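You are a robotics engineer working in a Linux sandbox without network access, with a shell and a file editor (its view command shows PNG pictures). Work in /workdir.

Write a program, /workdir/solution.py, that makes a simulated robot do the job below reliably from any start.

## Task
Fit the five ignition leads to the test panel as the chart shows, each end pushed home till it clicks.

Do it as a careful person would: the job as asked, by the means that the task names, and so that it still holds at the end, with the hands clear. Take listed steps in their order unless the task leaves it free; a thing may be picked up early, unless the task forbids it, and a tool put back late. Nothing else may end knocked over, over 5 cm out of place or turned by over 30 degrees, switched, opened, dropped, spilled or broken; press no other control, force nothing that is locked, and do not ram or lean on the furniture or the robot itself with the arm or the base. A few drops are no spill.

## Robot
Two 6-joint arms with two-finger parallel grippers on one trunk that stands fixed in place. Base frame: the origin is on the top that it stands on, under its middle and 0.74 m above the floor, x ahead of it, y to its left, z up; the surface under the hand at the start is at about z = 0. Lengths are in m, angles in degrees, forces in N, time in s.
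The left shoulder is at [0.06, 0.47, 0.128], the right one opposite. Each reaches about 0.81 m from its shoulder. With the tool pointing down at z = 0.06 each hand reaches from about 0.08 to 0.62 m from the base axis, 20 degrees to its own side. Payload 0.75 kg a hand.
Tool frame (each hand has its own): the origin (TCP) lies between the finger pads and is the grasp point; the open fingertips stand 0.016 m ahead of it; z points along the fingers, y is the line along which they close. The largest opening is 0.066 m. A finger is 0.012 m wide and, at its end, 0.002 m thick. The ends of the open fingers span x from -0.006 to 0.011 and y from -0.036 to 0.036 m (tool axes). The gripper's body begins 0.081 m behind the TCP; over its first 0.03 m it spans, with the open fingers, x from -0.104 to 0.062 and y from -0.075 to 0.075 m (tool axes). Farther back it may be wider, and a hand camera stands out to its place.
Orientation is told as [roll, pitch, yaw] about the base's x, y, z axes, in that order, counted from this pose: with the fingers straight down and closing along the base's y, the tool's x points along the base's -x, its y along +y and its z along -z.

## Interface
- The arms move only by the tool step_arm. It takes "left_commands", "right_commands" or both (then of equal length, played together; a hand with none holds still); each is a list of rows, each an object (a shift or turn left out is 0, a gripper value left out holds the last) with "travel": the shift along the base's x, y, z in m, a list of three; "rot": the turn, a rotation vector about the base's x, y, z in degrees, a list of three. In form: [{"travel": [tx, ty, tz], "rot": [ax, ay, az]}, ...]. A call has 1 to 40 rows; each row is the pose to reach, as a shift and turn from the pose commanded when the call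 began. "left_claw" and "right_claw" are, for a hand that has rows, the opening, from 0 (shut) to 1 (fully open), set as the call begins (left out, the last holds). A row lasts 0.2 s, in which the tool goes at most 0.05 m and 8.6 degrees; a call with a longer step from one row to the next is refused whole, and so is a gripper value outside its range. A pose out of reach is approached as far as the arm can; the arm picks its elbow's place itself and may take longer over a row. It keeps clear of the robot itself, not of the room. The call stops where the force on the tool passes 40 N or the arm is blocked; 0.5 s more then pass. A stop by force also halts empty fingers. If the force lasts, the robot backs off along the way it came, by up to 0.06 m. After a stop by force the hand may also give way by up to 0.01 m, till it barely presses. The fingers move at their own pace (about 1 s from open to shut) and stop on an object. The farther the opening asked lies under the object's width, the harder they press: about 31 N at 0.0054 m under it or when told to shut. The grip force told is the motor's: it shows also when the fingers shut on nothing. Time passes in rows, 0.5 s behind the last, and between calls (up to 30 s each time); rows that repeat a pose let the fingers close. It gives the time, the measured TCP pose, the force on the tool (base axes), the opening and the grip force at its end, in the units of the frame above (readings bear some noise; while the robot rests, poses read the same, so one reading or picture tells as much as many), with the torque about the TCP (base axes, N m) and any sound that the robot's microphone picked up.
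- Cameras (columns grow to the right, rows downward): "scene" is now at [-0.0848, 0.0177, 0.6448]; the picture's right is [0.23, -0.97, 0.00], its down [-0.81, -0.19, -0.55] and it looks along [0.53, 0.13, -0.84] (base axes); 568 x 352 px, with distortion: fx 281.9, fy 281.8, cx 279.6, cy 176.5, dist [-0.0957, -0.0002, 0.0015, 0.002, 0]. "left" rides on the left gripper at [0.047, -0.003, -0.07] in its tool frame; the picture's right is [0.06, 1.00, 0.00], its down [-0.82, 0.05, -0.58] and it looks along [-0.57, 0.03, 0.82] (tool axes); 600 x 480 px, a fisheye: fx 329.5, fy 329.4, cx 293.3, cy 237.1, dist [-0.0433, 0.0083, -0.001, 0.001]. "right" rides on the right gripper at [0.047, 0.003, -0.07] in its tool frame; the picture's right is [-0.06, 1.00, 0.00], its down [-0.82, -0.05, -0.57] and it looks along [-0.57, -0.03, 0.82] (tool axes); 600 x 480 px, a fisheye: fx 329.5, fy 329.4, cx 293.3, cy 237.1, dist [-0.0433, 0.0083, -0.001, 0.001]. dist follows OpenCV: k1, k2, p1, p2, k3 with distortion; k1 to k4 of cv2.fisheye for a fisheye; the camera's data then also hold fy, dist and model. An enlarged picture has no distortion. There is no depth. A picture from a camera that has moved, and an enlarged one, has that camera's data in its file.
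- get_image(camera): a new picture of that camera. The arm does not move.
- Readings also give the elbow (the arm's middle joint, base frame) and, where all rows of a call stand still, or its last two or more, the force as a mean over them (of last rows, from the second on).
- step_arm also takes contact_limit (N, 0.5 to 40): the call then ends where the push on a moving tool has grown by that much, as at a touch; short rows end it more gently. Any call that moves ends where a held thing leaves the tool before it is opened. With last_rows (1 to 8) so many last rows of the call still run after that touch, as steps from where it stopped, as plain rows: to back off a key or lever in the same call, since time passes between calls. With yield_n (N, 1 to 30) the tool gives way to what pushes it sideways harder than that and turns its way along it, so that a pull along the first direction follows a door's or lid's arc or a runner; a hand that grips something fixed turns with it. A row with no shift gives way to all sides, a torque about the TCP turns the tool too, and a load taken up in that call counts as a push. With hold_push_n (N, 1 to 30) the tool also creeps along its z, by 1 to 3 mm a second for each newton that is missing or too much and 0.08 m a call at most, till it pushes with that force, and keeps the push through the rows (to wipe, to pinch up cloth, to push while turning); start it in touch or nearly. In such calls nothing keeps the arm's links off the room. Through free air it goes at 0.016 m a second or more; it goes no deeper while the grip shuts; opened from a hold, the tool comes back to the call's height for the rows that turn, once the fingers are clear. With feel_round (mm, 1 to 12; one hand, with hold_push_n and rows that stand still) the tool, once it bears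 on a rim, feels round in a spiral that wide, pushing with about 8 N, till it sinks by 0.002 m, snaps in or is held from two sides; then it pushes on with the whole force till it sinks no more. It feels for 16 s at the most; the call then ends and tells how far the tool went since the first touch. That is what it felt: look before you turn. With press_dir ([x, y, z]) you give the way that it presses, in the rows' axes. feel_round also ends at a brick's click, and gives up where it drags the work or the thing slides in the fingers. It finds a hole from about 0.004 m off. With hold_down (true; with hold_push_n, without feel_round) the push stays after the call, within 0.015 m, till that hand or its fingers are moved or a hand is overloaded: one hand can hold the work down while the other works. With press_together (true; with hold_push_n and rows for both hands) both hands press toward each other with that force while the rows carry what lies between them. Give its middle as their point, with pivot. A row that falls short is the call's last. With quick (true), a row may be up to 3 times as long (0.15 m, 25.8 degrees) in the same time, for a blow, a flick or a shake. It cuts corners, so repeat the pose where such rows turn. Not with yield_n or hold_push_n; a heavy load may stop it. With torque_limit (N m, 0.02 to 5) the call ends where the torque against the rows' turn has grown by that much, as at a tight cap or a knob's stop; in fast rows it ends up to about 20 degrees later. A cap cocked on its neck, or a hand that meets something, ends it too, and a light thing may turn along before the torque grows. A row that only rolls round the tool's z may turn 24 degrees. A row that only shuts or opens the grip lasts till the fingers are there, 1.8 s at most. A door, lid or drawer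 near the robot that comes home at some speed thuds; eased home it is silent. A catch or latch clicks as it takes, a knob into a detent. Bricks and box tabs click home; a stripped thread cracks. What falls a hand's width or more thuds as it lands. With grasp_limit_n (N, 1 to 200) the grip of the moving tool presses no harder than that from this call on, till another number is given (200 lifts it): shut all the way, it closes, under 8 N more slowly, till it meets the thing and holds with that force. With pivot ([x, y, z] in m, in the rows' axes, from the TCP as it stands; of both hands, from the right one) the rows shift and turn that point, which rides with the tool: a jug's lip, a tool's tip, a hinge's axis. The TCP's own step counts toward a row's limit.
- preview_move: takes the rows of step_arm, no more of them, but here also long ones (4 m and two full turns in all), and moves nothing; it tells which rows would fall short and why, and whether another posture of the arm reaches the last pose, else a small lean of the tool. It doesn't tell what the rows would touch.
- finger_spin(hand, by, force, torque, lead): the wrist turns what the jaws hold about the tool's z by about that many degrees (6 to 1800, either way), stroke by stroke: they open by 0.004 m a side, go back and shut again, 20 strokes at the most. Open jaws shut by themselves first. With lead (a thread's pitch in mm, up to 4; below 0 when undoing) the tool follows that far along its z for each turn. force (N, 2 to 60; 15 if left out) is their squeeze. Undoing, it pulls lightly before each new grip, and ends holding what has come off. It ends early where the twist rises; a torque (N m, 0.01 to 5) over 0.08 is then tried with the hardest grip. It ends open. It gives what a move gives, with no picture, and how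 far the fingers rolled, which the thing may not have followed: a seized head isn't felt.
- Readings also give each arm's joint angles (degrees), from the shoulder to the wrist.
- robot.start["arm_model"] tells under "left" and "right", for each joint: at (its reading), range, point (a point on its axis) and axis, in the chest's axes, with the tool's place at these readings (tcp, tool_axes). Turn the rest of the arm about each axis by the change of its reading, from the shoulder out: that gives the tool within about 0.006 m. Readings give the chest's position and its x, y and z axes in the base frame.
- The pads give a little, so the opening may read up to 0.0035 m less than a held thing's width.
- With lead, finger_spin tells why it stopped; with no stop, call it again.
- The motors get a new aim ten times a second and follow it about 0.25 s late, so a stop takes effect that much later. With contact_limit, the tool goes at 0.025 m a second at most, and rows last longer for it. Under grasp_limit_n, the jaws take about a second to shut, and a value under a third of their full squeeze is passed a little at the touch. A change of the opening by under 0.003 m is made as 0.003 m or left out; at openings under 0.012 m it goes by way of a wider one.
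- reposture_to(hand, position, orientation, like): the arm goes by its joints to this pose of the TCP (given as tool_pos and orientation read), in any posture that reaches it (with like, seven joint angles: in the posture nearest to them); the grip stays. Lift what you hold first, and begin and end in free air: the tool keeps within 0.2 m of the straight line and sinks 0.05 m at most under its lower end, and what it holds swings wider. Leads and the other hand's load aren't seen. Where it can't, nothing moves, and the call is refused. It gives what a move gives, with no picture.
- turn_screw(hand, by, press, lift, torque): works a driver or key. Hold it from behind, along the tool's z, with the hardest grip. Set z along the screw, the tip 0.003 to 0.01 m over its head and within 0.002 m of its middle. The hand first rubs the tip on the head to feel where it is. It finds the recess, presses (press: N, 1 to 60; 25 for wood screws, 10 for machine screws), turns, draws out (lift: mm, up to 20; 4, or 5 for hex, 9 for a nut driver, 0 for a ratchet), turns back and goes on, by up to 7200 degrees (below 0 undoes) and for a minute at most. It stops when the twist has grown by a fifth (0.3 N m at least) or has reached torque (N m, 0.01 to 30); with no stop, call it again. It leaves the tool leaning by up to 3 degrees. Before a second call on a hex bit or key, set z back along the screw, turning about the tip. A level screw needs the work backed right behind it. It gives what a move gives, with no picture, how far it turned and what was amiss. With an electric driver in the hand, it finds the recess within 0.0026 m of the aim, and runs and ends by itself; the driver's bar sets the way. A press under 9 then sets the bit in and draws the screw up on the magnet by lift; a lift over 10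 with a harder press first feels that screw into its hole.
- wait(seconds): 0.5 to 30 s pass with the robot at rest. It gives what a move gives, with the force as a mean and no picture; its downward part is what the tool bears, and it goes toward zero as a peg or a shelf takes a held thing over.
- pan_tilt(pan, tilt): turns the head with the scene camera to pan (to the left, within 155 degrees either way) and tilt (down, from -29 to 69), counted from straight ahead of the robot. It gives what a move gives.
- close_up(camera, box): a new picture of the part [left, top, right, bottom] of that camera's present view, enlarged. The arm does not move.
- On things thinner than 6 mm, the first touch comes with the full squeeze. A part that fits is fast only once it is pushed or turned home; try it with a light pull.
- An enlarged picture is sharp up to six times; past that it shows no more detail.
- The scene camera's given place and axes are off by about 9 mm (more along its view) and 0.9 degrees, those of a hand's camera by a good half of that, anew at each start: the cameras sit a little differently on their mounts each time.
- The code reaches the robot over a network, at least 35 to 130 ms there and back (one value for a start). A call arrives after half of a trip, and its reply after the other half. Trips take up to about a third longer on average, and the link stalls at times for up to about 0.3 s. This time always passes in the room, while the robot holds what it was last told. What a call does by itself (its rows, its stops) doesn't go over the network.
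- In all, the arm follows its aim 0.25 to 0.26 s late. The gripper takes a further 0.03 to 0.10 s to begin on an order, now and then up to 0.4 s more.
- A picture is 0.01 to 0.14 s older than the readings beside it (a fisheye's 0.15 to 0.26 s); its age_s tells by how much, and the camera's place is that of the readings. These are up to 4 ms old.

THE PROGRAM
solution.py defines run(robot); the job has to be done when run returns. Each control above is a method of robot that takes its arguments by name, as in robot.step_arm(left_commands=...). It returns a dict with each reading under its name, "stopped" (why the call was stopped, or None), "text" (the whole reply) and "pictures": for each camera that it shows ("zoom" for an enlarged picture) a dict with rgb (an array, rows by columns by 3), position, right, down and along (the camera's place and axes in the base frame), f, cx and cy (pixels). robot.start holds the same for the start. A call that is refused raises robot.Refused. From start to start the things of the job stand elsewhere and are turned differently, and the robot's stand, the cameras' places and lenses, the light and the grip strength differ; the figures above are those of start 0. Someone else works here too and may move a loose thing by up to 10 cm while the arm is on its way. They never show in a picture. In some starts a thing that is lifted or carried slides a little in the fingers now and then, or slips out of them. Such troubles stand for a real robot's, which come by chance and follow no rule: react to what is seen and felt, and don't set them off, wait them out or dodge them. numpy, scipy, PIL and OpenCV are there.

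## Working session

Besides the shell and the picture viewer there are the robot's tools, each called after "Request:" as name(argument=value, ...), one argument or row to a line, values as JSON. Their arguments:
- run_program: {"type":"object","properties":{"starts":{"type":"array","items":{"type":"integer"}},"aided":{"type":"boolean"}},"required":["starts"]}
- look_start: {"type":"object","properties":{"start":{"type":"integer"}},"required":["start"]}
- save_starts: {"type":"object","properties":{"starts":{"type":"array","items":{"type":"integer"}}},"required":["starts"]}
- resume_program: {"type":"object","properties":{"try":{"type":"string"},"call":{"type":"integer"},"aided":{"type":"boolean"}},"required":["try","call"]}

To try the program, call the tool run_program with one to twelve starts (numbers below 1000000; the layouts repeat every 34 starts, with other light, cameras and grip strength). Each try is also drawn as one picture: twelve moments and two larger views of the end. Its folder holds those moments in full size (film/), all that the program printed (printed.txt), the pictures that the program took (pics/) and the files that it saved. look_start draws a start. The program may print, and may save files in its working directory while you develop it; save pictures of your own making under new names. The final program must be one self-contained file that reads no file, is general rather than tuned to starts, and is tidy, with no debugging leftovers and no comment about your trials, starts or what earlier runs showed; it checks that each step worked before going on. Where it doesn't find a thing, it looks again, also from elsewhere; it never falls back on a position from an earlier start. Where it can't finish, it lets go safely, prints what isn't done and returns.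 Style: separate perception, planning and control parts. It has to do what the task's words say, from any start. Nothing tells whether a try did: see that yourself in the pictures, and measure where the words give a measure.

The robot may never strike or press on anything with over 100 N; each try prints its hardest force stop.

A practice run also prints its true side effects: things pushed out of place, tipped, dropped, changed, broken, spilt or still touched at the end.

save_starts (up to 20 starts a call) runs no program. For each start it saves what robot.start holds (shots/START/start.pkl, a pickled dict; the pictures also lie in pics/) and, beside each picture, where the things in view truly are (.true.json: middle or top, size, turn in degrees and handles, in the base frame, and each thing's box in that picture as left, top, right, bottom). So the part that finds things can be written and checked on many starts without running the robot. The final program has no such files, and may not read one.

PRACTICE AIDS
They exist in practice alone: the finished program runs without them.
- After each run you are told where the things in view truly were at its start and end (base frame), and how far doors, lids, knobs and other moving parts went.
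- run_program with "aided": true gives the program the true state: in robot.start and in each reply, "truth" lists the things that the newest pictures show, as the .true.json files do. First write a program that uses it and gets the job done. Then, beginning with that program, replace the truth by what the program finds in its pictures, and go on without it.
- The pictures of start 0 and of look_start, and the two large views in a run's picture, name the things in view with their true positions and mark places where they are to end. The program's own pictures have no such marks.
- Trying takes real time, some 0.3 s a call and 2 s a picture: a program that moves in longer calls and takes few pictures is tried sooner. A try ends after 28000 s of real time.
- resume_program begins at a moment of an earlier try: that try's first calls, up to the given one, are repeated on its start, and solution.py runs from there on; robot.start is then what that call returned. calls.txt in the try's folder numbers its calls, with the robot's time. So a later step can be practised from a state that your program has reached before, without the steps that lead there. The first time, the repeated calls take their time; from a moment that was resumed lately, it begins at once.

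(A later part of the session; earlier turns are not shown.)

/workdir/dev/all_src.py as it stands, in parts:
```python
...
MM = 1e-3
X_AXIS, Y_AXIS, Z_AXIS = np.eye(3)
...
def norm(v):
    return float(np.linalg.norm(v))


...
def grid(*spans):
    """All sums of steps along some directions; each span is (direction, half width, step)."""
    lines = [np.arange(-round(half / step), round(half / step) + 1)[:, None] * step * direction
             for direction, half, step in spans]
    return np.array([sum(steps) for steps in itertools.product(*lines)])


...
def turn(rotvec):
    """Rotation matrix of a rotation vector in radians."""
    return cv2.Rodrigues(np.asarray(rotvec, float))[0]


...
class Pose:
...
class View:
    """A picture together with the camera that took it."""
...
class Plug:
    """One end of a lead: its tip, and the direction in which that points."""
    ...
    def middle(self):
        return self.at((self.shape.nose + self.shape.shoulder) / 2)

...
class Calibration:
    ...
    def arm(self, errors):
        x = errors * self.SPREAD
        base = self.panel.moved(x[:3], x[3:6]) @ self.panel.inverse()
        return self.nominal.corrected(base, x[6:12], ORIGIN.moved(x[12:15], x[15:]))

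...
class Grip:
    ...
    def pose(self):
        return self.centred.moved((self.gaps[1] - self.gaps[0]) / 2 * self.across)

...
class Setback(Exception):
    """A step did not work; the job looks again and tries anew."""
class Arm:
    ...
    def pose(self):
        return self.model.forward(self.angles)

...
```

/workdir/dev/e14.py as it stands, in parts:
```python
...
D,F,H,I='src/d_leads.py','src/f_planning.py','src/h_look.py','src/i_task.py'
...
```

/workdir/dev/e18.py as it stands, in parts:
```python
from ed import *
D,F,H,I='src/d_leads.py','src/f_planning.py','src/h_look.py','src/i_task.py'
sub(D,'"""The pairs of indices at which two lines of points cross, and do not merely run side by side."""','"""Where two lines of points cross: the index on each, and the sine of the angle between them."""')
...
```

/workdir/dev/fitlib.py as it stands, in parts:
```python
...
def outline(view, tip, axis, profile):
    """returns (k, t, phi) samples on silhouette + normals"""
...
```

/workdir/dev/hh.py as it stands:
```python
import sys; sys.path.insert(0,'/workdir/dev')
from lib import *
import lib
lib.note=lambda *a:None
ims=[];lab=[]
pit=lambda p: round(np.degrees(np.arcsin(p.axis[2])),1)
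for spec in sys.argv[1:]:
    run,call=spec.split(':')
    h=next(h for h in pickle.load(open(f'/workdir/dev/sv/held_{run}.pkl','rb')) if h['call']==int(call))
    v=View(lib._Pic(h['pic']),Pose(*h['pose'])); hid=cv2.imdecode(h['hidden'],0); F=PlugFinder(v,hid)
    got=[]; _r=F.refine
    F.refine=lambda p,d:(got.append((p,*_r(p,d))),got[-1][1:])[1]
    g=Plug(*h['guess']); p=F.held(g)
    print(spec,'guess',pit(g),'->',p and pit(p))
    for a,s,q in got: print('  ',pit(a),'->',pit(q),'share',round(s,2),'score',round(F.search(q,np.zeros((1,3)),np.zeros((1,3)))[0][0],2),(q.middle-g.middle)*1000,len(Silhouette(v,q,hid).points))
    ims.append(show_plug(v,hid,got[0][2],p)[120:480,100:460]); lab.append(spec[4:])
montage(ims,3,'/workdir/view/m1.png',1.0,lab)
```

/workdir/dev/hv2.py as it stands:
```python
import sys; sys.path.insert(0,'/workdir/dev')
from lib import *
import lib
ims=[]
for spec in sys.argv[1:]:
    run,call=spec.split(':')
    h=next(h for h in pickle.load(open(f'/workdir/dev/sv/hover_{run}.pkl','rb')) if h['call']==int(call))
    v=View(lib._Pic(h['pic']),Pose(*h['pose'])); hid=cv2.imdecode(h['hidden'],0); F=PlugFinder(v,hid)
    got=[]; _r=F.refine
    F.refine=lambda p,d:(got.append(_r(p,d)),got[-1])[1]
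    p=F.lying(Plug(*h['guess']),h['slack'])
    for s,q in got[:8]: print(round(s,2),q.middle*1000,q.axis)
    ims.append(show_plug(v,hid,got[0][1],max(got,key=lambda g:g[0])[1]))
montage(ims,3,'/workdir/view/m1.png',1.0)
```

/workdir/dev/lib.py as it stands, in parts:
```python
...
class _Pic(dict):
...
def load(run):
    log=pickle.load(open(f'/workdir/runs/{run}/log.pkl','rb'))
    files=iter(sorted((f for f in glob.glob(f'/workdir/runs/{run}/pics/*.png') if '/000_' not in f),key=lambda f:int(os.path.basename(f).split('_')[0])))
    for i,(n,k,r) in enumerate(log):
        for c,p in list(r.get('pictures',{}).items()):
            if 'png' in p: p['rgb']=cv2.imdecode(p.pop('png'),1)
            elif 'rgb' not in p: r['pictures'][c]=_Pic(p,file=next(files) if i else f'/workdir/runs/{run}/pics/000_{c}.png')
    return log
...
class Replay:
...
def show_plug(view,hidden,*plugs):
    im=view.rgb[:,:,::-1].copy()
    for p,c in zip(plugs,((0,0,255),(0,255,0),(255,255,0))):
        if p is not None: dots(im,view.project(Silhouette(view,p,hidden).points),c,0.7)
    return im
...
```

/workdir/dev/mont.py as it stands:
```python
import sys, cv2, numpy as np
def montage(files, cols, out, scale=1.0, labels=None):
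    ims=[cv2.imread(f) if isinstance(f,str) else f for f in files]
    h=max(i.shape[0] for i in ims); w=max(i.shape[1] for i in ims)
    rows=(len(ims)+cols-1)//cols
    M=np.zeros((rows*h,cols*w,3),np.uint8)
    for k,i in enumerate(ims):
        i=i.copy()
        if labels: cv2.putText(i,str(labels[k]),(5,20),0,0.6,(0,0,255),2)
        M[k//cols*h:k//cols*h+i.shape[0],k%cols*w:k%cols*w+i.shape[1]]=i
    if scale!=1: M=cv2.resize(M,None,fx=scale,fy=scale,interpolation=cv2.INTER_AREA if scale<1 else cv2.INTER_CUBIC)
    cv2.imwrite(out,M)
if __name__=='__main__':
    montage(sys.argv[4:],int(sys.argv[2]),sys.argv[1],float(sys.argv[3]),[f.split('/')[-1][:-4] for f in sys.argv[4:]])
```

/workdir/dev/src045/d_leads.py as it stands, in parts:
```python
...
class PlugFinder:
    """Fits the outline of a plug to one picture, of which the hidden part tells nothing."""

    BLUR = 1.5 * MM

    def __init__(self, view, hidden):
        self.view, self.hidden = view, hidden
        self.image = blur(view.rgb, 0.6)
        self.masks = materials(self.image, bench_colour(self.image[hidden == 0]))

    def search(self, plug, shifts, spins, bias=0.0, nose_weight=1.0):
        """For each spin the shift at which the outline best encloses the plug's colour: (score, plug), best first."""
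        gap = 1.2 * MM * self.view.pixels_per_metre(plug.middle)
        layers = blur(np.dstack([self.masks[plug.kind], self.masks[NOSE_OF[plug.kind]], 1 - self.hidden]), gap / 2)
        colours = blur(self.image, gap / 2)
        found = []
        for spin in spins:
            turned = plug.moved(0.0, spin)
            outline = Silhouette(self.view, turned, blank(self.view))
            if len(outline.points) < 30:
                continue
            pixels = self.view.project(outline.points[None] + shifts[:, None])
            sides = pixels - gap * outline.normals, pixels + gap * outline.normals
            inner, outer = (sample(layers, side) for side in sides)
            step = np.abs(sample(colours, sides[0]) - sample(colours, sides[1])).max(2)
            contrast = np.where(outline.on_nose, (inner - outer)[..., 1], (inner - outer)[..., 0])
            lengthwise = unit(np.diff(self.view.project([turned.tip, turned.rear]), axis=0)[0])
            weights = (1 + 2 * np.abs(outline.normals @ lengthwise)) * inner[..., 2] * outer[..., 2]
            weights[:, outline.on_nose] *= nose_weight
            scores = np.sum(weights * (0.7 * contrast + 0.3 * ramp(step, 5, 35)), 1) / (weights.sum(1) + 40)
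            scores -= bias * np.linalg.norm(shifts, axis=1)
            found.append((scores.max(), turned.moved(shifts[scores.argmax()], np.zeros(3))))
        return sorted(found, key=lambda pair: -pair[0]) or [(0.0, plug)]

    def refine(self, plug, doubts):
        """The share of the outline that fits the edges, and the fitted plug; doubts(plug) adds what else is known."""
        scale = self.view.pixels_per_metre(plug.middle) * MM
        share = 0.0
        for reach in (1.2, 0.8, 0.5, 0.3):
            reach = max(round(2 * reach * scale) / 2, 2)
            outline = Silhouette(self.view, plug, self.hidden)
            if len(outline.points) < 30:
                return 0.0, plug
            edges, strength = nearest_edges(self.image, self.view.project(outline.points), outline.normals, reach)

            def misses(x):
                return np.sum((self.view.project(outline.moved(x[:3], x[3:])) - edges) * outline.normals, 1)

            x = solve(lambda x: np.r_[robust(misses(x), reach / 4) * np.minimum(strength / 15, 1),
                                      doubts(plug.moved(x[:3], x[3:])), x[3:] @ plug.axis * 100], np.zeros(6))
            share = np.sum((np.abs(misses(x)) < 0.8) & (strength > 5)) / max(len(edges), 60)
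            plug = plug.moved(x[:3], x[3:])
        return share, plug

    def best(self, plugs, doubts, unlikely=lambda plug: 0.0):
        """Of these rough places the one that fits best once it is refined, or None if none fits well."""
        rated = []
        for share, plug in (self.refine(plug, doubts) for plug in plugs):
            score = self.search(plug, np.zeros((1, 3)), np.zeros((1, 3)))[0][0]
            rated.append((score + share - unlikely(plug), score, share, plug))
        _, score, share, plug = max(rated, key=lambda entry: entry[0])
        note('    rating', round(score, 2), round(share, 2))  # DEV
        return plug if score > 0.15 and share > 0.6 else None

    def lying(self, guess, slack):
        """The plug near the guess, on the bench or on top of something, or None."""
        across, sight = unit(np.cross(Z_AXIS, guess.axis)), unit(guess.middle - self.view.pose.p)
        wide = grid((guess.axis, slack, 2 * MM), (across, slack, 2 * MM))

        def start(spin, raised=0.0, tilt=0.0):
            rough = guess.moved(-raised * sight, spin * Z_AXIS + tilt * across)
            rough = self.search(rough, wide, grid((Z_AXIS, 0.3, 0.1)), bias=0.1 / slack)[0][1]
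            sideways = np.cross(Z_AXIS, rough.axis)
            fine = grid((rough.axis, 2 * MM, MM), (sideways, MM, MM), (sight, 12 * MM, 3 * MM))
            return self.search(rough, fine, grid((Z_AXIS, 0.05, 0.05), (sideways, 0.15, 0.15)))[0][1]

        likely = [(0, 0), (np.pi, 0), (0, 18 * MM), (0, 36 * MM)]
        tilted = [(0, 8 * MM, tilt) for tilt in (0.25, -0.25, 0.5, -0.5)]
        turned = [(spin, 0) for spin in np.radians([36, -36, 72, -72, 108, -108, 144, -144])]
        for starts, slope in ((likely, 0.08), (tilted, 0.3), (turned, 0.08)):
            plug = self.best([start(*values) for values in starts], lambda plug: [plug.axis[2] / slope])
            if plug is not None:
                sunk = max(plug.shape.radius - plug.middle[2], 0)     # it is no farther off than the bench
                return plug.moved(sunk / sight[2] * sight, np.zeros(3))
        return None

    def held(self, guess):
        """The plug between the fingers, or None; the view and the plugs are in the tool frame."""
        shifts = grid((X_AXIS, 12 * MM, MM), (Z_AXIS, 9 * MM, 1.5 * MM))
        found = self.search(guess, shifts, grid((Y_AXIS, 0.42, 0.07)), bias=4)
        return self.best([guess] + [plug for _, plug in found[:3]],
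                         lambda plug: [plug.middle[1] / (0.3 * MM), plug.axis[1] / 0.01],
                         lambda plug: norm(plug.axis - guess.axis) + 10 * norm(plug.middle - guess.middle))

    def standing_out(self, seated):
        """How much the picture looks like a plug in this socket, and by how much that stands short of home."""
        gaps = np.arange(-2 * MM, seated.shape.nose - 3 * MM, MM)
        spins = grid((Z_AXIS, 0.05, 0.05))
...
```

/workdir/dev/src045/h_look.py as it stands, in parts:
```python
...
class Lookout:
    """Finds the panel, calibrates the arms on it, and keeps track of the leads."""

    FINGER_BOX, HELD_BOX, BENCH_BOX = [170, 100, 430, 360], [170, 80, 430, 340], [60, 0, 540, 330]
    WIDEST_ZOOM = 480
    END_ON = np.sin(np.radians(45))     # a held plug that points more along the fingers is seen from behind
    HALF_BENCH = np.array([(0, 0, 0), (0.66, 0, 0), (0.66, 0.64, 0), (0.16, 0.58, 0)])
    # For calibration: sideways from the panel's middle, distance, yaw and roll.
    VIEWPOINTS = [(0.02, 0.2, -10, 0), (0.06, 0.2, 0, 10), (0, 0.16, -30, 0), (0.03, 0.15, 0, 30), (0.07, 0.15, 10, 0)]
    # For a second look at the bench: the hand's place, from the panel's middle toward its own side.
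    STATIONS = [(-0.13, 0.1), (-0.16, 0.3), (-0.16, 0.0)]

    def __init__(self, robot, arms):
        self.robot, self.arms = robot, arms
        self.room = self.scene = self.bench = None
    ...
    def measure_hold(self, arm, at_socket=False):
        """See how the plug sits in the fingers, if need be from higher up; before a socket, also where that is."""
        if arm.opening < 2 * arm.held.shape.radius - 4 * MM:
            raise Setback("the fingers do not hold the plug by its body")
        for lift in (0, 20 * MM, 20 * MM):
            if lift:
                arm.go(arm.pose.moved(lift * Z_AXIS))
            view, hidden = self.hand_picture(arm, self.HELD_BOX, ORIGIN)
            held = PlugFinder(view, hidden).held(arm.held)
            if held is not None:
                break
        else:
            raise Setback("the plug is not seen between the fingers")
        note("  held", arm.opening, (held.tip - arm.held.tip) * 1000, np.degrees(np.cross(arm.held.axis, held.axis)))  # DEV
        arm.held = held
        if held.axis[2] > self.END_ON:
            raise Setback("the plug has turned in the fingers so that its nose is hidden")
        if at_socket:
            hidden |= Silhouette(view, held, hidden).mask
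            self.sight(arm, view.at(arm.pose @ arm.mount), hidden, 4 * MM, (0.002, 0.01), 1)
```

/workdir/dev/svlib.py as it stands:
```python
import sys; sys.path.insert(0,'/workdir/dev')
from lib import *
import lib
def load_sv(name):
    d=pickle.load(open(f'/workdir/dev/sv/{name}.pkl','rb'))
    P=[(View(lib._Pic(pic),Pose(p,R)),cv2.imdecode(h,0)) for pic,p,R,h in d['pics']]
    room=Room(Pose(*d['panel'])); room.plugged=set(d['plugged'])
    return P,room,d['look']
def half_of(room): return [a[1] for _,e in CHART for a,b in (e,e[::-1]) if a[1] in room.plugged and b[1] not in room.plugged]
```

```bash
cd /workdir && python - <<'E'
def sub(f,a,b):
    t=open(f).read(); assert t.count(a)==1,(f,a,t.count(a)); open(f,'w').write(t.replace(a,b))
sub('src/h_look.py','''        if held.axis[2] > self.END_ON:
            raise Setback("the plug has turned in the fingers so that its nose is hidden")
''','')
sub('src/h_look.py','''    END_ON = np.sin(np.radians(45))     # a held plug that points more along the fingers is seen from behind
''','')
f='src/d_leads.py'
sub(f,'''    def __init__(self, view, hidden):
        self.view, self.hidden = view, hidden
''','''    def __init__(self, view, hidden, enough=60):
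        """A fit is to rest on enough points of the outline, and on half as many at the least."""
        self.view, self.hidden, self.enough = view, hidden, enough
''')
sub(f,'''            if len(outline.points) < 30:
                return 0.0, plug''','''            if len(outline.points) < self.enough / 2:
                return 0.0, plug''')
sub(f,'max(len(edges), 60)','max(len(edges), self.enough)')
sub(f,'''        """The plug between the fingers, or None; the view and the plugs are in the tool frame."""
        shifts = grid((X_AXIS, 12 * MM, MM), (Z_AXIS, 9 * MM, 1.5 * MM))
        found = self.search(guess, shifts, grid((Y_AXIS, 0.42, 0.07)), bias=4)
        return self.best([guess] + [plug for _, plug in found[:3]],
                         lambda plug: [plug.middle[1] / (0.3 * MM), plug.axis[1] / 0.01],
''','''        """The plug between the fingers, or None; the view and the plugs are in the tool frame.

        It is not sought end-on to the camera, because its round front would pass for that at any slant.
        """
        shifts = grid((X_AXIS, 12 * MM, MM), (Z_AXIS, 9 * MM, 1.5 * MM))
        spins = [spin for spin in grid((Y_AXIS, 0.42, 0.07)) if (turn(spin) @ guess.axis)[2] < self.END_ON]
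        found = self.search(guess, shifts, spins, bias=4)
        return self.best([guess] + [plug for _, plug in found[:3]],
                         lambda plug: [plug.middle[1] / (0.3 * MM), plug.axis[1] / 0.01, (plug.axis - guess.axis)[2] / PRIOR],
''')
sub(f,'''    BLUR = 1.5 * MM

    def __init__(self, view, hidden, enough''','''    BLUR, END_ON = 1.5 * MM, np.sin(np.radians(45))

    def __init__(self, view, hidden, enough''')
sub('src/h_look.py','PlugFinder(view, hidden).held(arm.held)','PlugFinder(view, hidden, enough=32).held(arm.held)')
E
cat > dev/ht.py <<'E'
import sys; sys.path.insert(0,'/workdir/dev')
from lib import *
import lib
from multiprocessing import Pool
lib.PRIOR=float(sys.argv[2]); EN=int(sys.argv[1]); MINP=float(sys.argv[3])
pit=lambda p: np.degrees(np.arcsin(p.axis[2]))
def one(f):
    out=[]; last=None
    for h in pickle.load(open(f,'rb')):
        g=Plug(*h['guess']); old=h['got'] and Plug(*h['got'])
        second=last is not None and last[0] is not None and norm(last[0].tip-g.tip)<1e-9
        if second and last[1] is not None: g=last[1]
        if pit(g)<MINP and not second and old is not None: last=None; continue
        v=View(lib._Pic(h['pic']),Pose(*h['pose'])); rat=[]
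        lib.note=lambda *a:rat.extend(a[1:])
        p=PlugFinder(v,cv2.imdecode(h['hidden'],0),EN).held(g)
        out.append((f[21:-4],h['call'],g,old,p,second,rat)); last=(old,p)
    return out
if __name__=='__main__':
    rows=sum(Pool(2).map(one,sorted(glob.glob('/workdir/dev/sv/held_*.pkl')),1),[])
    print(len(rows),'None old',sum(r[3] is None for r in rows),'new',sum(r[4] is None for r in rows))
    S=np.array([[norm(np.cross(p.tip-g.tip,p.axis))*1000,abs((p.tip-g.tip)@p.axis)*1000,abs(pit(p)-pit(g))] for _,_,g,o,p,s,_ in rows if s and p])
    print('repeat',np.percentile(S,[50,90,99],axis=0).T)
    for run,call,g,o,p,s,rat in rows:
        if o is None or p is None or norm(o.tip-p.tip)>1e-3 or abs(pit(o)-pit(p))>2 or abs(pit(p)-pit(g))>5:
            print(run,call,g.kind,'2nd'*s,'guess %.0f'%pit(g),'old',o and '%.0f'%pit(o),'new',p and '%.0f'%pit(p),p and (p.tip-g.tip).round(4)*1000,*rat)
E
sleep 100; export OMP_NUM_THREADS=1 OPENBLAS_NUM_THREADS=1; time python dev/ht.py 32 0.1 30
```

```text
128 None old 35 new 10
repeat [[ 0.17  0.79  2.93]
 [ 0.21  1.03  7.24]
 [ 0.14  0.53 10.79]]
038_start311 187 grey  guess 33 old None new 33 [-1.  -0.4  1.7] 0.44 0.94
038_start311 189 grey  guess 33 old None new 33 [-1.1 -0.3  1.8] 0.44 0.94
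038_start311 191 grey  guess 33 old None new 37 [ 2.  -0.3 -0.1] 0.45 0.8
039_start323 192 grey  guess 33 old None new 34 [ 3.6 -0.2 -0.5] 0.38 0.89
039_start324 619 boot  guess 24 old None new None None 0.24 0.57
039_start325 67 orange  guess 33 old 53 new None None 0.52 0.53
039_start325 70 orange 2nd guess 53 old 51 new 33 [-5.5  0.1 -1.4] 0.49 0.91
044_start398 247 orange  guess 40 old None new 38 [-1.7  0.5 -2. ] 0.51 0.91
044_start398 249 orange  guess 40 old 50 new 38 [-1.6  0.5 -2.1] 0.52 0.91
044_start398 252 orange 2nd guess 38 old 53 new 38 [-0.2  0.1  0.4] 0.39 0.94
044_start398 274 orange 2nd guess 38 old None new 39 [ 0.9 -0.4 -1.8] 0.37 0.74
044_start398 302 orange 2nd guess 53 old None new 52 [-7.3  0.2  6.6] 0.35 0.71
044_start398 304 orange  guess 53 old 52 new 32 [-1.1 -0.2 -9.9] 0.51 0.89
044_start398 319 orange 2nd guess 32 old None new 32 [-0.2  0.   0.1] 0.54 0.87
044_start398 520 orange  guess 40 old 51 new 39 [-1.7  0.4 -1.2] 0.5 0.91
044_start398 523 orange 2nd guess 39 old None new 39 [-0.   0.1  0. ] 0.38 0.88
044_start398 525 orange  guess 51 old None new 39 [ 1.3 -0.4 -6.8] 0.39 0.94
044_start398 527 orange  guess 51 old None new 39 [ 0.9 -0.4 -6.3] 0.41 0.88
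044_start398 1048 orange  guess 33 old 53 new 33 [-1.5  0.3 -1.2] 0.45 0.89
044_start398 1051 orange 2nd guess 33 old 53 new 33 [ 0.2 -0.6  0.4] 0.47 0.87
044_start398 1065 orange 2nd guess 33 old 56 new 33 [ 0.2  0.3 -0.1] 0.41 0.89
044_start398 1077 orange 2nd guess 33 old 54 new 33 [-0.2  0.7  0.1] 0.46 0.9
044_start398 1091 orange 2nd guess 33 old None new 33 [ 0.1 -0.3 -0. ] 0.44 0.86
044_start398 1093 orange  guess 54 old None new 56 [ 1.8 -0.4 -1.8] 0.31 0.79
044_start398 1117 orange 2nd guess 55 old 52 new 55 [-2.7  0.2  3.9] 0.3 0.7
044_start398 1255 boot  guess 20 old None new None None 0.34 0.33
044_start398 1257 boot  guess 20 old None new None None 0.38 0.28
044_start398 1259 boot  guess 20 old None new None None 0.28 0.25
044_start398 1455 boot  guess 26 old None new None None 0.08 0.7
044_start398 1457 boot  guess 26 old None new None None 0.03 0.76
044_start398 1459 boot  guess 26 old None new None None 0.01 0.62
045_start398 271 orange  guess 40 old None new 39 [-2.1  0.2  0.3] 0.51 0.95
045_start398 273 orange  guess 40 old None new 39 [-2.   0.2  0.2] 0.54 0.94
045_start398 275 orange  guess 40 old None new 39 [-1.6  0.2 -0.1] 0.53 0.86
045_start398 294 orange  guess 40 old None new 38 [-2.7  0.3 -1.3] 0.49 0.88
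045_start398 296 orange  guess 40 old None new 38 [-2.7  0.3 -1.4] 0.49 0.89
045_start398 298 orange  guess 40 old None new 38 [-2.6  0.3 -1.3] 0.52 0.94
045_start398 318 orange  guess 40 old 50 new 38 [-3.6  0.1 -0.9] 0.51 0.94
045_start398 336 orange  guess 40 old None new 39 [-1.8  0.4 -1. ] 0.52 0.88
045_start398 338 orange  guess 40 old None new 39 [-1.4  0.4 -1.3] 0.53 0.91
045_start398 340 orange  guess 40 old None new 39 [-1.6  0.4 -1.2] 0.52 0.88
045_start398 413 orange  guess 40 old 52 new 37 [-2.3  0.9 -5.1] 0.48 0.83
045_start398 490 orange  guess 33 old None new 33 [-0.9  0.2 -1.7] 0.46 0.9
045_start398 492 orange  guess 33 old None new 33 [-1.   0.3 -1.7] 0.48 0.88
045_start398 497 orange 2nd guess 33 old None new 32 [-0.2 -0.1 -0.9] 0.42 0.78
045_start466 376 orange  guess 40 old 52 new 38 [-2.3  0.4 -2. ] 0.49 0.88
045_start466 395 orange 2nd guess 33 old 51 new 33 [0.  0.1 0. ] 0.41 0.95
045_start466 440 boot  guess 26 old None new None None 0.32 0.39
045_start466 442 boot  guess 26 old None new None None 0.42 0.5
045_start466 444 boot  guess 26 old None new 27 [2.3 0.  5.5] 0.35 0.62
045_start500 260 orange  guess 40 old 51 new 38 [-3.4  0.  -1.2] 0.49 0.91
045_start534 242 orange  guess 40 old 52 new 38 [-4.9  0.3 -1. ] 0.49 0.88
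real	0m19.982s
user	0m37.488s
sys	0m0.916s
```

```bash
cd /workdir && export OMP_NUM_THREADS=1 OPENBLAS_NUM_THREADS=1; python dev/ht.py 32 0.1 0 | grep -v -E "start398|guess (33|40)"; sed -i 's/F=PlugFinder(v,hid)/F=PlugFinder(v,hid,32); lib.PRIOR=0.1/' dev/hh.py; python dev/hh.py 039_start325:67 039_start324:619 045_start466:440 045_start466:444 038_start311:191 044_start398:1255
```

```text
924 None old 35 new 11
repeat [[0.17 0.56 2.42]
 [0.13 0.46 1.74]
 [0.11 0.5  4.36]]
038_start312 287 orange  guess 26 old 19 new 19 [-0.8 -0.  -4.1] 0.69 0.97
038_start313 87 orange 2nd guess 26 old 20 new 20 [-1.2 -0.  -2.5] 0.69 0.99
038_start313 325 boot 2nd guess 26 old 20 new 20 [-1.5  0.3 -4. ] 0.46 0.74
039_start324 619 boot 2nd guess 24 old None new None None 0.24 0.57
039_start325 70 orange 2nd guess 53 old 51 new 33 [-5.5  0.1 -1.4] 0.49 0.91
045_start466 440 boot  guess 26 old None new None None 0.32 0.39
045_start466 442 boot  guess 26 old None new None None 0.42 0.5
045_start466 444 boot  guess 26 old None new 27 [2.3 0.  5.5] 0.35 0.62
045_start466 1151 orange  guess 26 old 50 new None None 0.35 0.57
039_start325:67 guess 33.0 -> None
   33.0 -> 27.4 share 0.53 score 0.52 [-2.73  0.19  6.29] 56
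   29.0 -> 27.4 share 0.53 score 0.52 [-2.73  0.19  6.28] 56
   33.0 -> 27.4 share 0.53 score 0.52 [-2.73  0.19  6.29] 56
   25.0 -> 27.5 share 0.52 score 0.52 [-2.73  0.21  6.28] 57
039_start324:619 guess 24.1 -> None
   24.1 -> 23.9 share 0.57 score 0.24 [-0.06  0.02  0.14] 82
   12.1 -> 8.8 share 0.34 score 0.34 [-3.09  0.3   4.02] 112
   44.2 -> 42.6 share 0.46 score 0.34 [-8.32  0.69  1.8 ] 47
   28.1 -> 26.0 share 0.42 score 0.34 [-11.07  -0.02  -2.1 ] 61
045_start466:440 guess 26.0 -> None
   26.0 -> 23.7 share 0.39 score 0.32 [ 1.39 -0.01  1.09] 88
   34.0 -> 34.0 share 0.35 score 0.46 [ 2.56 -0.31  6.72] 84
   30.0 -> 31.9 share 0.36 score 0.45 [ 2.9  -0.09  5.89] 88
   38.0 -> 34.6 share 0.34 score 0.44 [ 2.64 -0.28  6.64] 82
045_start466:444 guess 26.0 -> 27.3
   26.0 -> 24.2 share 0.46 score 0.32 [ 1.27 -0.03  3.99] 89
   30.0 -> 27.3 share 0.59 score 0.35 [ 1.88 -0.07  4.71] 90
   26.0 -> 27.3 share 0.62 score 0.35 [ 1.87 -0.08  4.71] 91
   34.0 -> 27.3 share 0.59 score 0.35 [ 1.86 -0.1   4.72] 91
038_start311:191 guess 33.0 -> 37.5
   33.0 -> 37.5 share 0.79 score 0.45 [ 0.83 -0.12 -1.82] 38
   41.0 -> 37.7 share 0.79 score 0.46 [ 0.96 -0.13 -2.08] 38
   33.0 -> 37.5 share 0.8 score 0.45 [ 0.81 -0.12 -1.79] 38
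   37.0 -> 37.5 share 0.78 score 0.45 [ 0.81 -0.12 -1.79] 38
044_start398:1255 guess 20.0 -> None
   20.0 -> 20.9 share 0.24 score 0.25 [ 0.81  0.55 -1.6 ] 107
   44.1 -> 41.8 share 0.25 score 0.3 [-15.49   1.98   9.32] 61
   28.0 -> 27.8 share 0.28 score 0.34 [2.08 0.59 0.79] 101
   32.0 -> 28.7 share 0.33 score 0.34 [2.26 0.6  0.41] 99
```

View /workdir/view/m1.png

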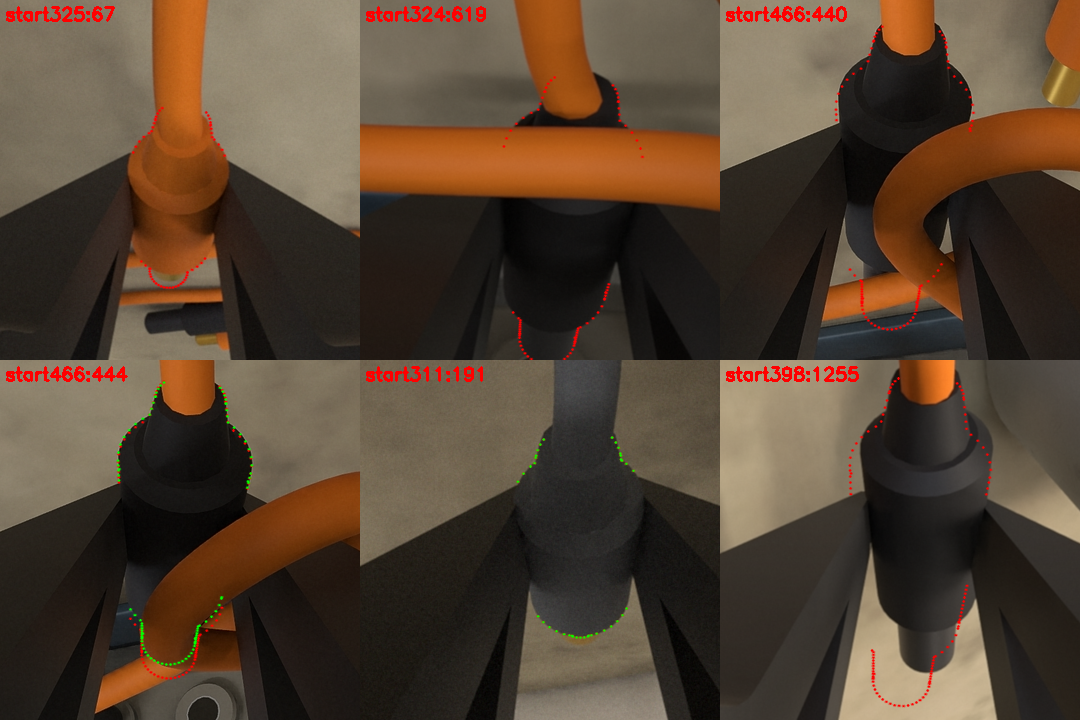

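```bash
cd /workdir && python - <<'E'
def sub(f,a,b):
    t=open(f).read(); assert t.count(a)==1,(f,a,t.count(a)); open(f,'w').write(t.replace(a,b))
sub('src/d_leads.py','''        found = self.search(guess, shifts, spins, bias=4)
        return self.best([guess] + [plug for _, plug in found[:3]],
                         lambda plug: [plug.middle[1] / (0.3 * MM), plug.axis[1] / 0.01, (plug.axis - guess.axis)[2] / PRIOR],
''','''        found = self.search(guess, shifts, spins, bias=4)

        def doubts(plug):
            return [plug.middle[1] / (0.3 * MM), plug.axis[1] / 0.01, (plug.axis[2] - guess.axis[2]) / 0.1]

        return self.best([guess] + [plug for _, plug in found[:3]], doubts,
''')
E
grep -v -E "wiggle|push|pull| set |sighted|down|off |gap " runs/045_start466/notes.txt | awk '/orange green/ && !p {p=1} p{print; n++} /grey coil/ && p{exit} n>50{exit}' | cut -c1-130
```

```text
[121] right orange green [ 108.3 -313.7    7.5] -39  8.8
[123]     rating 0.83 0.98
[123]   lying [-4.   4.1  2. ] 0 [ 406.1 -413.8    9.5]
[123]   grip 26 0 0.031 [5. 5.] 0.0 8.82 
[126]   shut 0.0135
[129]     rating 0.66 0.95
[129]   held 0.0135 [-0.3 -0.3  0.6] [ 0.3 -0.3  0.6]
[132]     rating 0.56 0.93
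[132]   held 0.0135 [ 0.1 -0.1 -0.2] [0.1 0.  0.1]
[132]   fit green 0 0.0 0 0
[148] survey 0 6 plugs [2, 3, -2] [33.4]
[148] right boot 4 [ -60.3 -206.6    8.5] -48  0.0
[150]     rating 0.66 0.52
[150]     rating 0.61 0.88
[150]   lying [-5.9  5.1  6.5] 1 [ 231.9 -291.2   15. ]
[152]     rating 0.67 0.55
[152]     rating 0.67 0.55
[152]     rating 0.28 0.26
[154] SETBACK the plug is no longer where it was seen
[158] survey 0 6 plugs [2, 3, -2] [33.4]
[158] right boot 4 [ -60.5 -206.6    8.5] -48  4.0
[160]     rating 0.65 0.51
[160]     rating 0.67 0.52
[160]     rating 0.34 0.28
[162] SETBACK the plug is no longer where it was seen
[166] survey 0 6 plugs [2, 3, -3] [33.6]
[166] right boot 4 [ -60.2 -206.6    8.5] -48  8.0
[168]     rating 0.53 0.64
[168]   lying [-8.5  8.   7.1] 1 [ 229.4 -288.4   15.6]
[170]     rating 0.67 0.53
[170]     rating 0.68 0.56
[170]     rating 0.22 0.17
[172] SETBACK the plug is no longer where it was seen
[176] survey 0 6 plugs [2, 3, -3] [33.6]
[176] right UNPLUG green 0
[180]    at [13.5  0.7 -0.3] [-0.   0.1] [-0.6 -1.9  0.7] 
[198] survey 0 8 plugs [2, 3, 6, 11] []
[198] right boot 4 [   6.  -241.2    8.5] 13 SHIFT 16.5
[200]     rating 0.81 0.95
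[200]   lying [-0.8 -1.5  1.7] 3 [ 291.1 -371.1   10.2]
[200]   grip 20 0 0.044 [5. 5.] 0.0 16.47 SHIFT
[203]   shut 0.0154
[214] survey 0 8 plugs [2, 3, 3, 11] []
[214] right boot 4 [  15.6 -373.3    8.5] -32 SHIFT 18.3
[216]     rating 0.69 0.94
[216]   lying [-4.2 -0.   1.3] 3 [ 300.1 -472.7    9.8]
[216]   grip 20 0 0.044 [5. 5.] 0.0 18.27 SHIFT
[219]   shut 0.0157
[230] survey 0 8 plugs [2, 3, 2, 11] []
[230] right orange green [ -21.5 -394.6    7.5] -65  17.9
[232]     rating 0.81 0.96
```

```bash
cd /workdir && cat > dev/lcap.py <<'E'
import sys; sys.path.insert(0,'/workdir/dev')
from lib import *
import lib
lib.note=lambda *a:None
for spec in sys.argv[1:]:
    run,*stop=spec.split(':')
    R=Replay(run,int(stop[0]) if stop else None); out=[]
    _h=PlugFinder.lying
    def lying(self,guess,slack):
        p=_h(self,guess,slack)
        out.append(dict(call=R.i,slack=slack,pic=dict(list(R.log[R.i][2]['pictures'].values())[0]),pose=(self.view.pose.p,self.view.pose.R),hidden=cv2.imencode('.png',self.hidden)[1],guess=(guess.kind,guess.tip,guess.axis),got=p and (p.kind,p.tip,p.axis)))
        return p
    PlugFinder.lying=lying
    try: lib.run(R)
    except Done: pass
    PlugFinder.lying=_h
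    pickle.dump(out,open(f'/workdir/dev/sv/hover_{run}.pkl','wb')); print(run,len(out),R.i,[h['call'] for h in out if not h['got']])
E
grep -c "no longer where" runs/03[89]*/notes.txt runs/04[145]*/notes.txt | grep -v ":0"; export OMP_NUM_THREADS=1 OPENBLAS_NUM_THREADS=1; (SRC=/workdir/dev/src045 python dev/lcap.py 045_start466 | grep _start & SRC=/workdir/dev/src045 python dev/lcap.py 045_start500 | grep _start; wait)
```

```text
runs/039_start324/notes.txt:3
runs/044_start386/notes.txt:2
runs/044_start398/notes.txt:22
runs/045_start466/notes.txt:26
runs/045_start500/notes.txt:1
045_start500 17 369 [268]
045_start466 70 1492 [152, 160, 170, 557, 572, 587, 601, 616, 631, 646, 660, 675, 690, 704, 907, 1012, 1262, 1287, 1312, 1337, 1362, 1387, 1412, 1437, 1462, 1487]
```

```bash
cd /workdir && sed -i 's/^ims=\[\]/ims=[]; lib.note=lambda *a:None/; s/got\[:8\]/got[:0]/; s/m1.png.,1.0/m1.png'"'"',0.62/' dev/hv2.py && python dev/hv2.py 045_start466:150 045_start466:152 045_start466:160 045_start466:557 045_start466:1262 045_start500:268
```

```text
(no output)
```

View /workdir/view/m1.png

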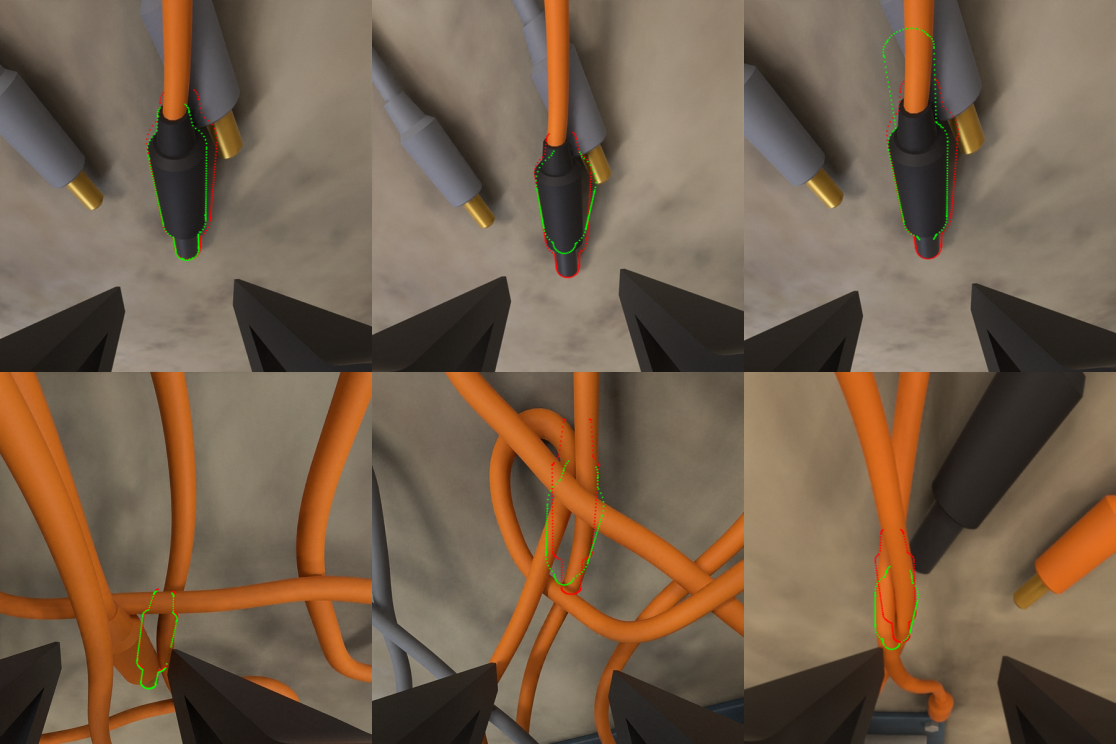

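```bash
cd /workdir && grep -n -A16 "^def nearest_edges" src/*.py | cut -d- -f3- ; python - <<'E'
import pickle,glob
n=0;bad=[]
import sys; sys.path.insert(0,'dev')
for f in sorted(glob.glob('dev/sv/hover_*.pkl')):
    H=pickle.load(open(f,'rb')); n+=len(H)
print(n,H[0].keys(), pickle.load(open(sorted(glob.glob('dev/sv/hover_*.pkl'))[0],'rb'))[0].keys())
E
cat dev/hv.py | head -30
```

```text
src/c_panel.py:28:def nearest_edges(image, pixels, normals, reach):
    """The strongest step near each pixel along its normal: rising in grey, any in colour."""
    steps = np.arange(-reach - 1, reach + 1.01, 0.5)
    profiles = sample(image, pixels[:, None] + steps[None, :, None] * normals[:, None])
    slope = profiles[:, 4:] - profiles[:, :-4]
    if slope.ndim == 3:
        slope = np.linalg.norm(slope, axis=2)
    steps = steps[2:-2]
    best = np.clip((slope * np.exp(-0.5 * (steps / reach) ** 2)).argmax(1), 1, len(steps) - 2)
    before, peak, after = (slope[np.arange(len(best)), best + k] for k in (-1, 0, 1))
    nudge = np.clip(0.5 * (before - after) / np.minimum(before - 2 * peak + after, -1e-6), -1, 1)
    return pixels + (steps[best] + 0.5 * nudge)[:, None] * normals, peak


def robust(residuals, scale):
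    """Residuals whose squares add up to a Cauchy loss."""
    return np.sign(residuals) * np.sqrt(np.log1p((residuals / scale) ** 2))
800 dict_keys(['call', 'slack', 'pic', 'pose', 'hidden', 'guess', 'got']) dict_keys(['call', 'pic', 'pose', 'hidden', 'guess', 'slack', 'plug'])
from svlib import *
lib.note=lambda *a:None
def hovers(pat='031'):
    for f in sorted(glob.glob(f'/workdir/dev/sv/hover_{pat}*.pkl')):
        for h in pickle.load(open(f,'rb')):
            v=View(lib._Pic(h['pic']),Pose(*h['pose']))
            yield f"{f.split('start')[1][:-4]}:{h['call']}",PlugFinder(v,cv2.imdecode(h['hidden'],0)),Plug(*h['guess']),h['slack'],h['plug'] and Plug(*h['plug'])
if __name__=='__main__':
    ims=[];lab=[];n=0
    for name,F,guess,slack,plug in hovers(sys.argv[1]):
        new=plug is None
        if new:
            plug=F.lying(guess,slack)
            if plug is None: continue
        n+=1
        G=[place_fingers(Grip(plug,20,0,h[0][2],0,np.zeros(3)),F) for h in shifting_holds(plug.kind)]
        if G[0].crowding>0.1 or new or G[2].crowding>0.5:
            im=F.view.rgb[:,:,::-1].copy()
            for g in G:
                for side,gap in zip((-1,1),g.gaps): dots(im,F.view.project(g.sweep(side,gap,gap+MM/2)),(0,int(255*(1-g.crowding)),int(255*g.crowding)),2.5)
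            ims.append(cv2.resize(im[:500,100:500],None,fx=0.5,fy=0.5,interpolation=cv2.INTER_AREA)); lab.append(name+' '+''.join(str(min(int(g.crowding*10),9)) for g in G))
    print(n,len(ims)); montage(ims[:36],9,'/workdir/view/m1.png',1.0,lab[:36])
```

```bash
cd /workdir && python - <<'E'
def sub(f,a,b):
    t=open(f).read(); assert t.count(a)==1,(f,a,t.count(a)); open(f,'w').write(t.replace(a,b))
f='src/d_leads.py'
sub(f,'def refine(self, plug, doubts):','def refine(self, plug, doubts, reaches=(1.2, 0.8, 0.5, 0.3)):')
sub(f,'for reach in (1.2, 0.8, 0.5, 0.3):','for reach in reaches:')
sub(f,'''            plug = self.best([start(*values) for values in starts], lambda plug: [plug.axis[2] / slope])
''','''            def doubts(plug):
                return [plug.axis[2] / slope]

            plugs = [start(*values) for values in starts]
            plug = self.best(plugs, doubts)
            if plug is None:     # a dark shadow makes it look wider, so that its true edge is farther off
                plug = self.best([self.refine(rough, doubts, (3, 2))[1] for rough in plugs], doubts)
''')
E
cat > dev/lt.py <<'E'
import sys; sys.path.insert(0,'/workdir/dev')
from lib import *
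import lib
from multiprocessing import Pool
def one(f):
    out=[]
    for h in pickle.load(open(f,'rb')):
        if not os.path.exists(h['pic']['file']): continue
        old=h.get('got',h.get('plug')); old=old and Plug(*old)
        v=View(lib._Pic(h['pic']),Pose(*h['pose'])); rat=[]; hid=cv2.imdecode(h['hidden'],0); F=PlugFinder(v,hid)
        if old is not None and F.refine(old,lambda p:[p.axis[2]/0.08])[0]>0.75: continue
        lib.note=lambda *a:rat.append(a[1:])
        p=F.lying(Plug(*h['guess']),h['slack'])
        im=cv2.resize(show_plug(v,hid,old,p)[50:550,100:500],None,fx=0.5,fy=0.5,interpolation=cv2.INTER_AREA)
        out.append((f[22:-4].replace('_start',':')+':%d'%h['call'],old,p,rat,im))
    return out
if __name__=='__main__':
    rows=sum(Pool(2).map(one,sorted(glob.glob('/workdir/dev/sv/hover_*.pkl')),1),[])
    sel=[r for r in rows if r[2] is not None and len(r[3])%2==0]
    print(len(rows),sum(r[2] is None for r in rows),len(sel))
    for r in sel: print(r[0],r[1] is not None,len(r[3]),*r[3][-2:])
    montage([r[4] for r in sel[:18]],6,'/workdir/view/m1.png',1.0,[r[0] for r in sel[:18]])
E
export OMP_NUM_THREADS=1 OPENBLAS_NUM_THREADS=1; time python dev/lt.py | sed 's/np.float64//g'
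```

```text
58 32 10
031:58:132 False 2 ((0.55), (0.49)) ((0.65), (0.71))
031:58:140 False 2 ((0.57), (0.49)) ((0.7), (0.71))
031:88:311 False 2 ((0.44), (0.47)) ((0.42), (0.7))
033:133:132 False 4 ((0.58), (0.57)) ((0.59), (0.64))
034:156:179 True 2 ((0.65), (0.56)) ((0.64), (0.65))
045:466:152 False 2 ((0.67), (0.55)) ((0.6), (0.87))
045:466:160 False 2 ((0.65), (0.51)) ((0.61), (0.9))
045:466:170 False 2 ((0.67), (0.53)) ((0.59), (0.88))
045:466:1437 False 4 ((0.56), (0.53)) ((0.62), (0.82))
045:466:1487 False 4 ((0.53), (0.45)) ((0.63), (0.86))
real	3m11.160s
user	4m17.701s
sys	0m2.929s
```

View /workdir/view/m1.png

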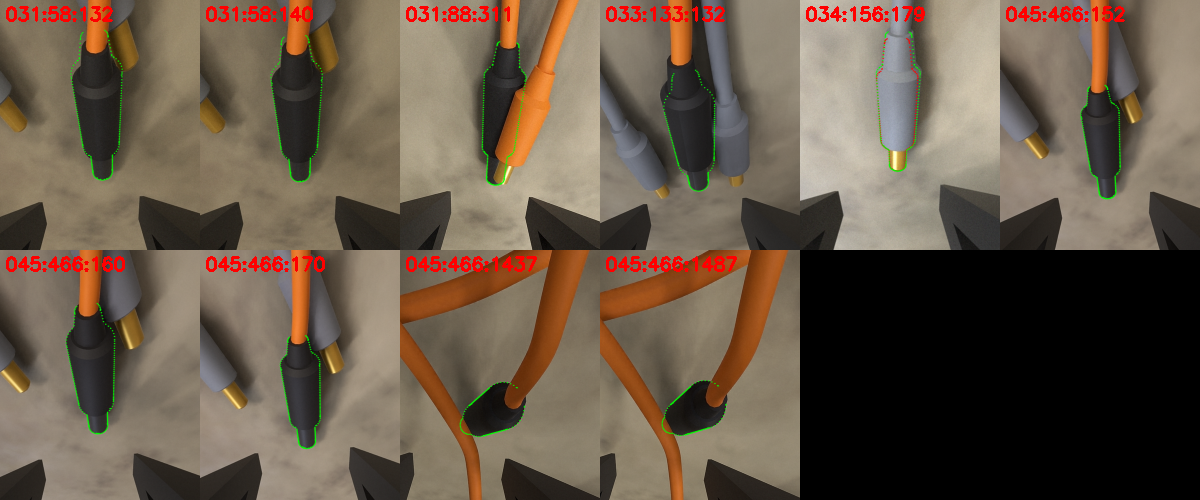

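```bash
cd /workdir && python - <<'E'
def sub(f,a,b):
    t=open(f).read(); assert t.count(a)==1,(f,a,t.count(a)); open(f,'w').write(t.replace(a,b))
f='src/d_leads.py'
sub(f,'def refine(self, plug, doubts, reaches=(1.2, 0.8, 0.5, 0.3)):','def refine(self, plug, doubts, shaded=False):')
sub(f,'''        """The share of the outline that fits the edges, and the fitted plug; doubts(plug) adds what else is known."""
''','''        """The share of the outline that fits the edges, and the fitted plug; doubts(plug) adds what else is known.

        If it is shaded, its shadow may have been taken for part of it, so the edges are sought farther off.
        """
''')
sub(f,'for reach in reaches:','for reach in (3, 2) * shaded + (1.2, 0.8, 0.5, 0.3):')
sub(f,'def best(self, plugs, doubts, unlikely=lambda plug: 0.0):','def best(self, plugs, doubts, unlikely=lambda plug: 0.0, shaded=False):')
sub(f,'(self.refine(plug, doubts) for plug in plugs)','(self.refine(plug, doubts, shaded) for plug in plugs)')
sub(f,'''        for starts, slope in ((likely, 0.08), (tilted, 0.3), (turned, 0.08)):
            def doubts(plug):
                return [plug.axis[2] / slope]

            plugs = [start(*values) for values in starts]
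            plug = self.best(plugs, doubts)
            if plug is None:     # a dark shadow makes it look wider, so that its true edge is farther off
                plug = self.best([self.refine(rough, doubts, (3, 2))[1] for rough in plugs], doubts)
''','''        for starts, shaded in ((likely, False), (tilted, False), (tilted, True), (turned, False)):
            slope = 0.3 if starts is tilted else 0.08
            plug = self.best([start(*values) for values in starts], lambda plug: [plug.axis[2] / slope], shaded=shaded)
''')
E
sed -i 's/len(r\[3\])%2==0/len(r[3])==3/' dev/lt.py; export OMP_NUM_THREADS=1 OPENBLAS_NUM_THREADS=1; python dev/lt.py | sed 's/np.float64//g'; python dev/ht.py 32 0.1 0 | head -4; dev/build.sh logproxy; python dev/names.py; rm -rf dev/src046; cp -r src dev/src046
```

```text
58 33 6
033:133:132 False 3 ((0.58), (0.57)) ((0.59), (0.64))
045:466:152 False 3 ((0.67), (0.55)) ((0.6), (0.87))
045:466:160 False 3 ((0.67), (0.52)) ((0.62), (0.9))
045:466:170 False 3 ((0.68), (0.56)) ((0.6), (0.89))
045:466:1437 False 3 ((0.56), (0.53)) ((0.62), (0.82))
045:466:1487 False 3 ((0.53), (0.45)) ((0.63), (0.86))
924 None old 35 new 11
repeat [[0.17 0.56 2.42]
 [0.13 0.46 1.74]
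 [0.11 0.5  4.36]]
2449 solution.py
undefined set()
unused []
long [(2449, 148)]
```

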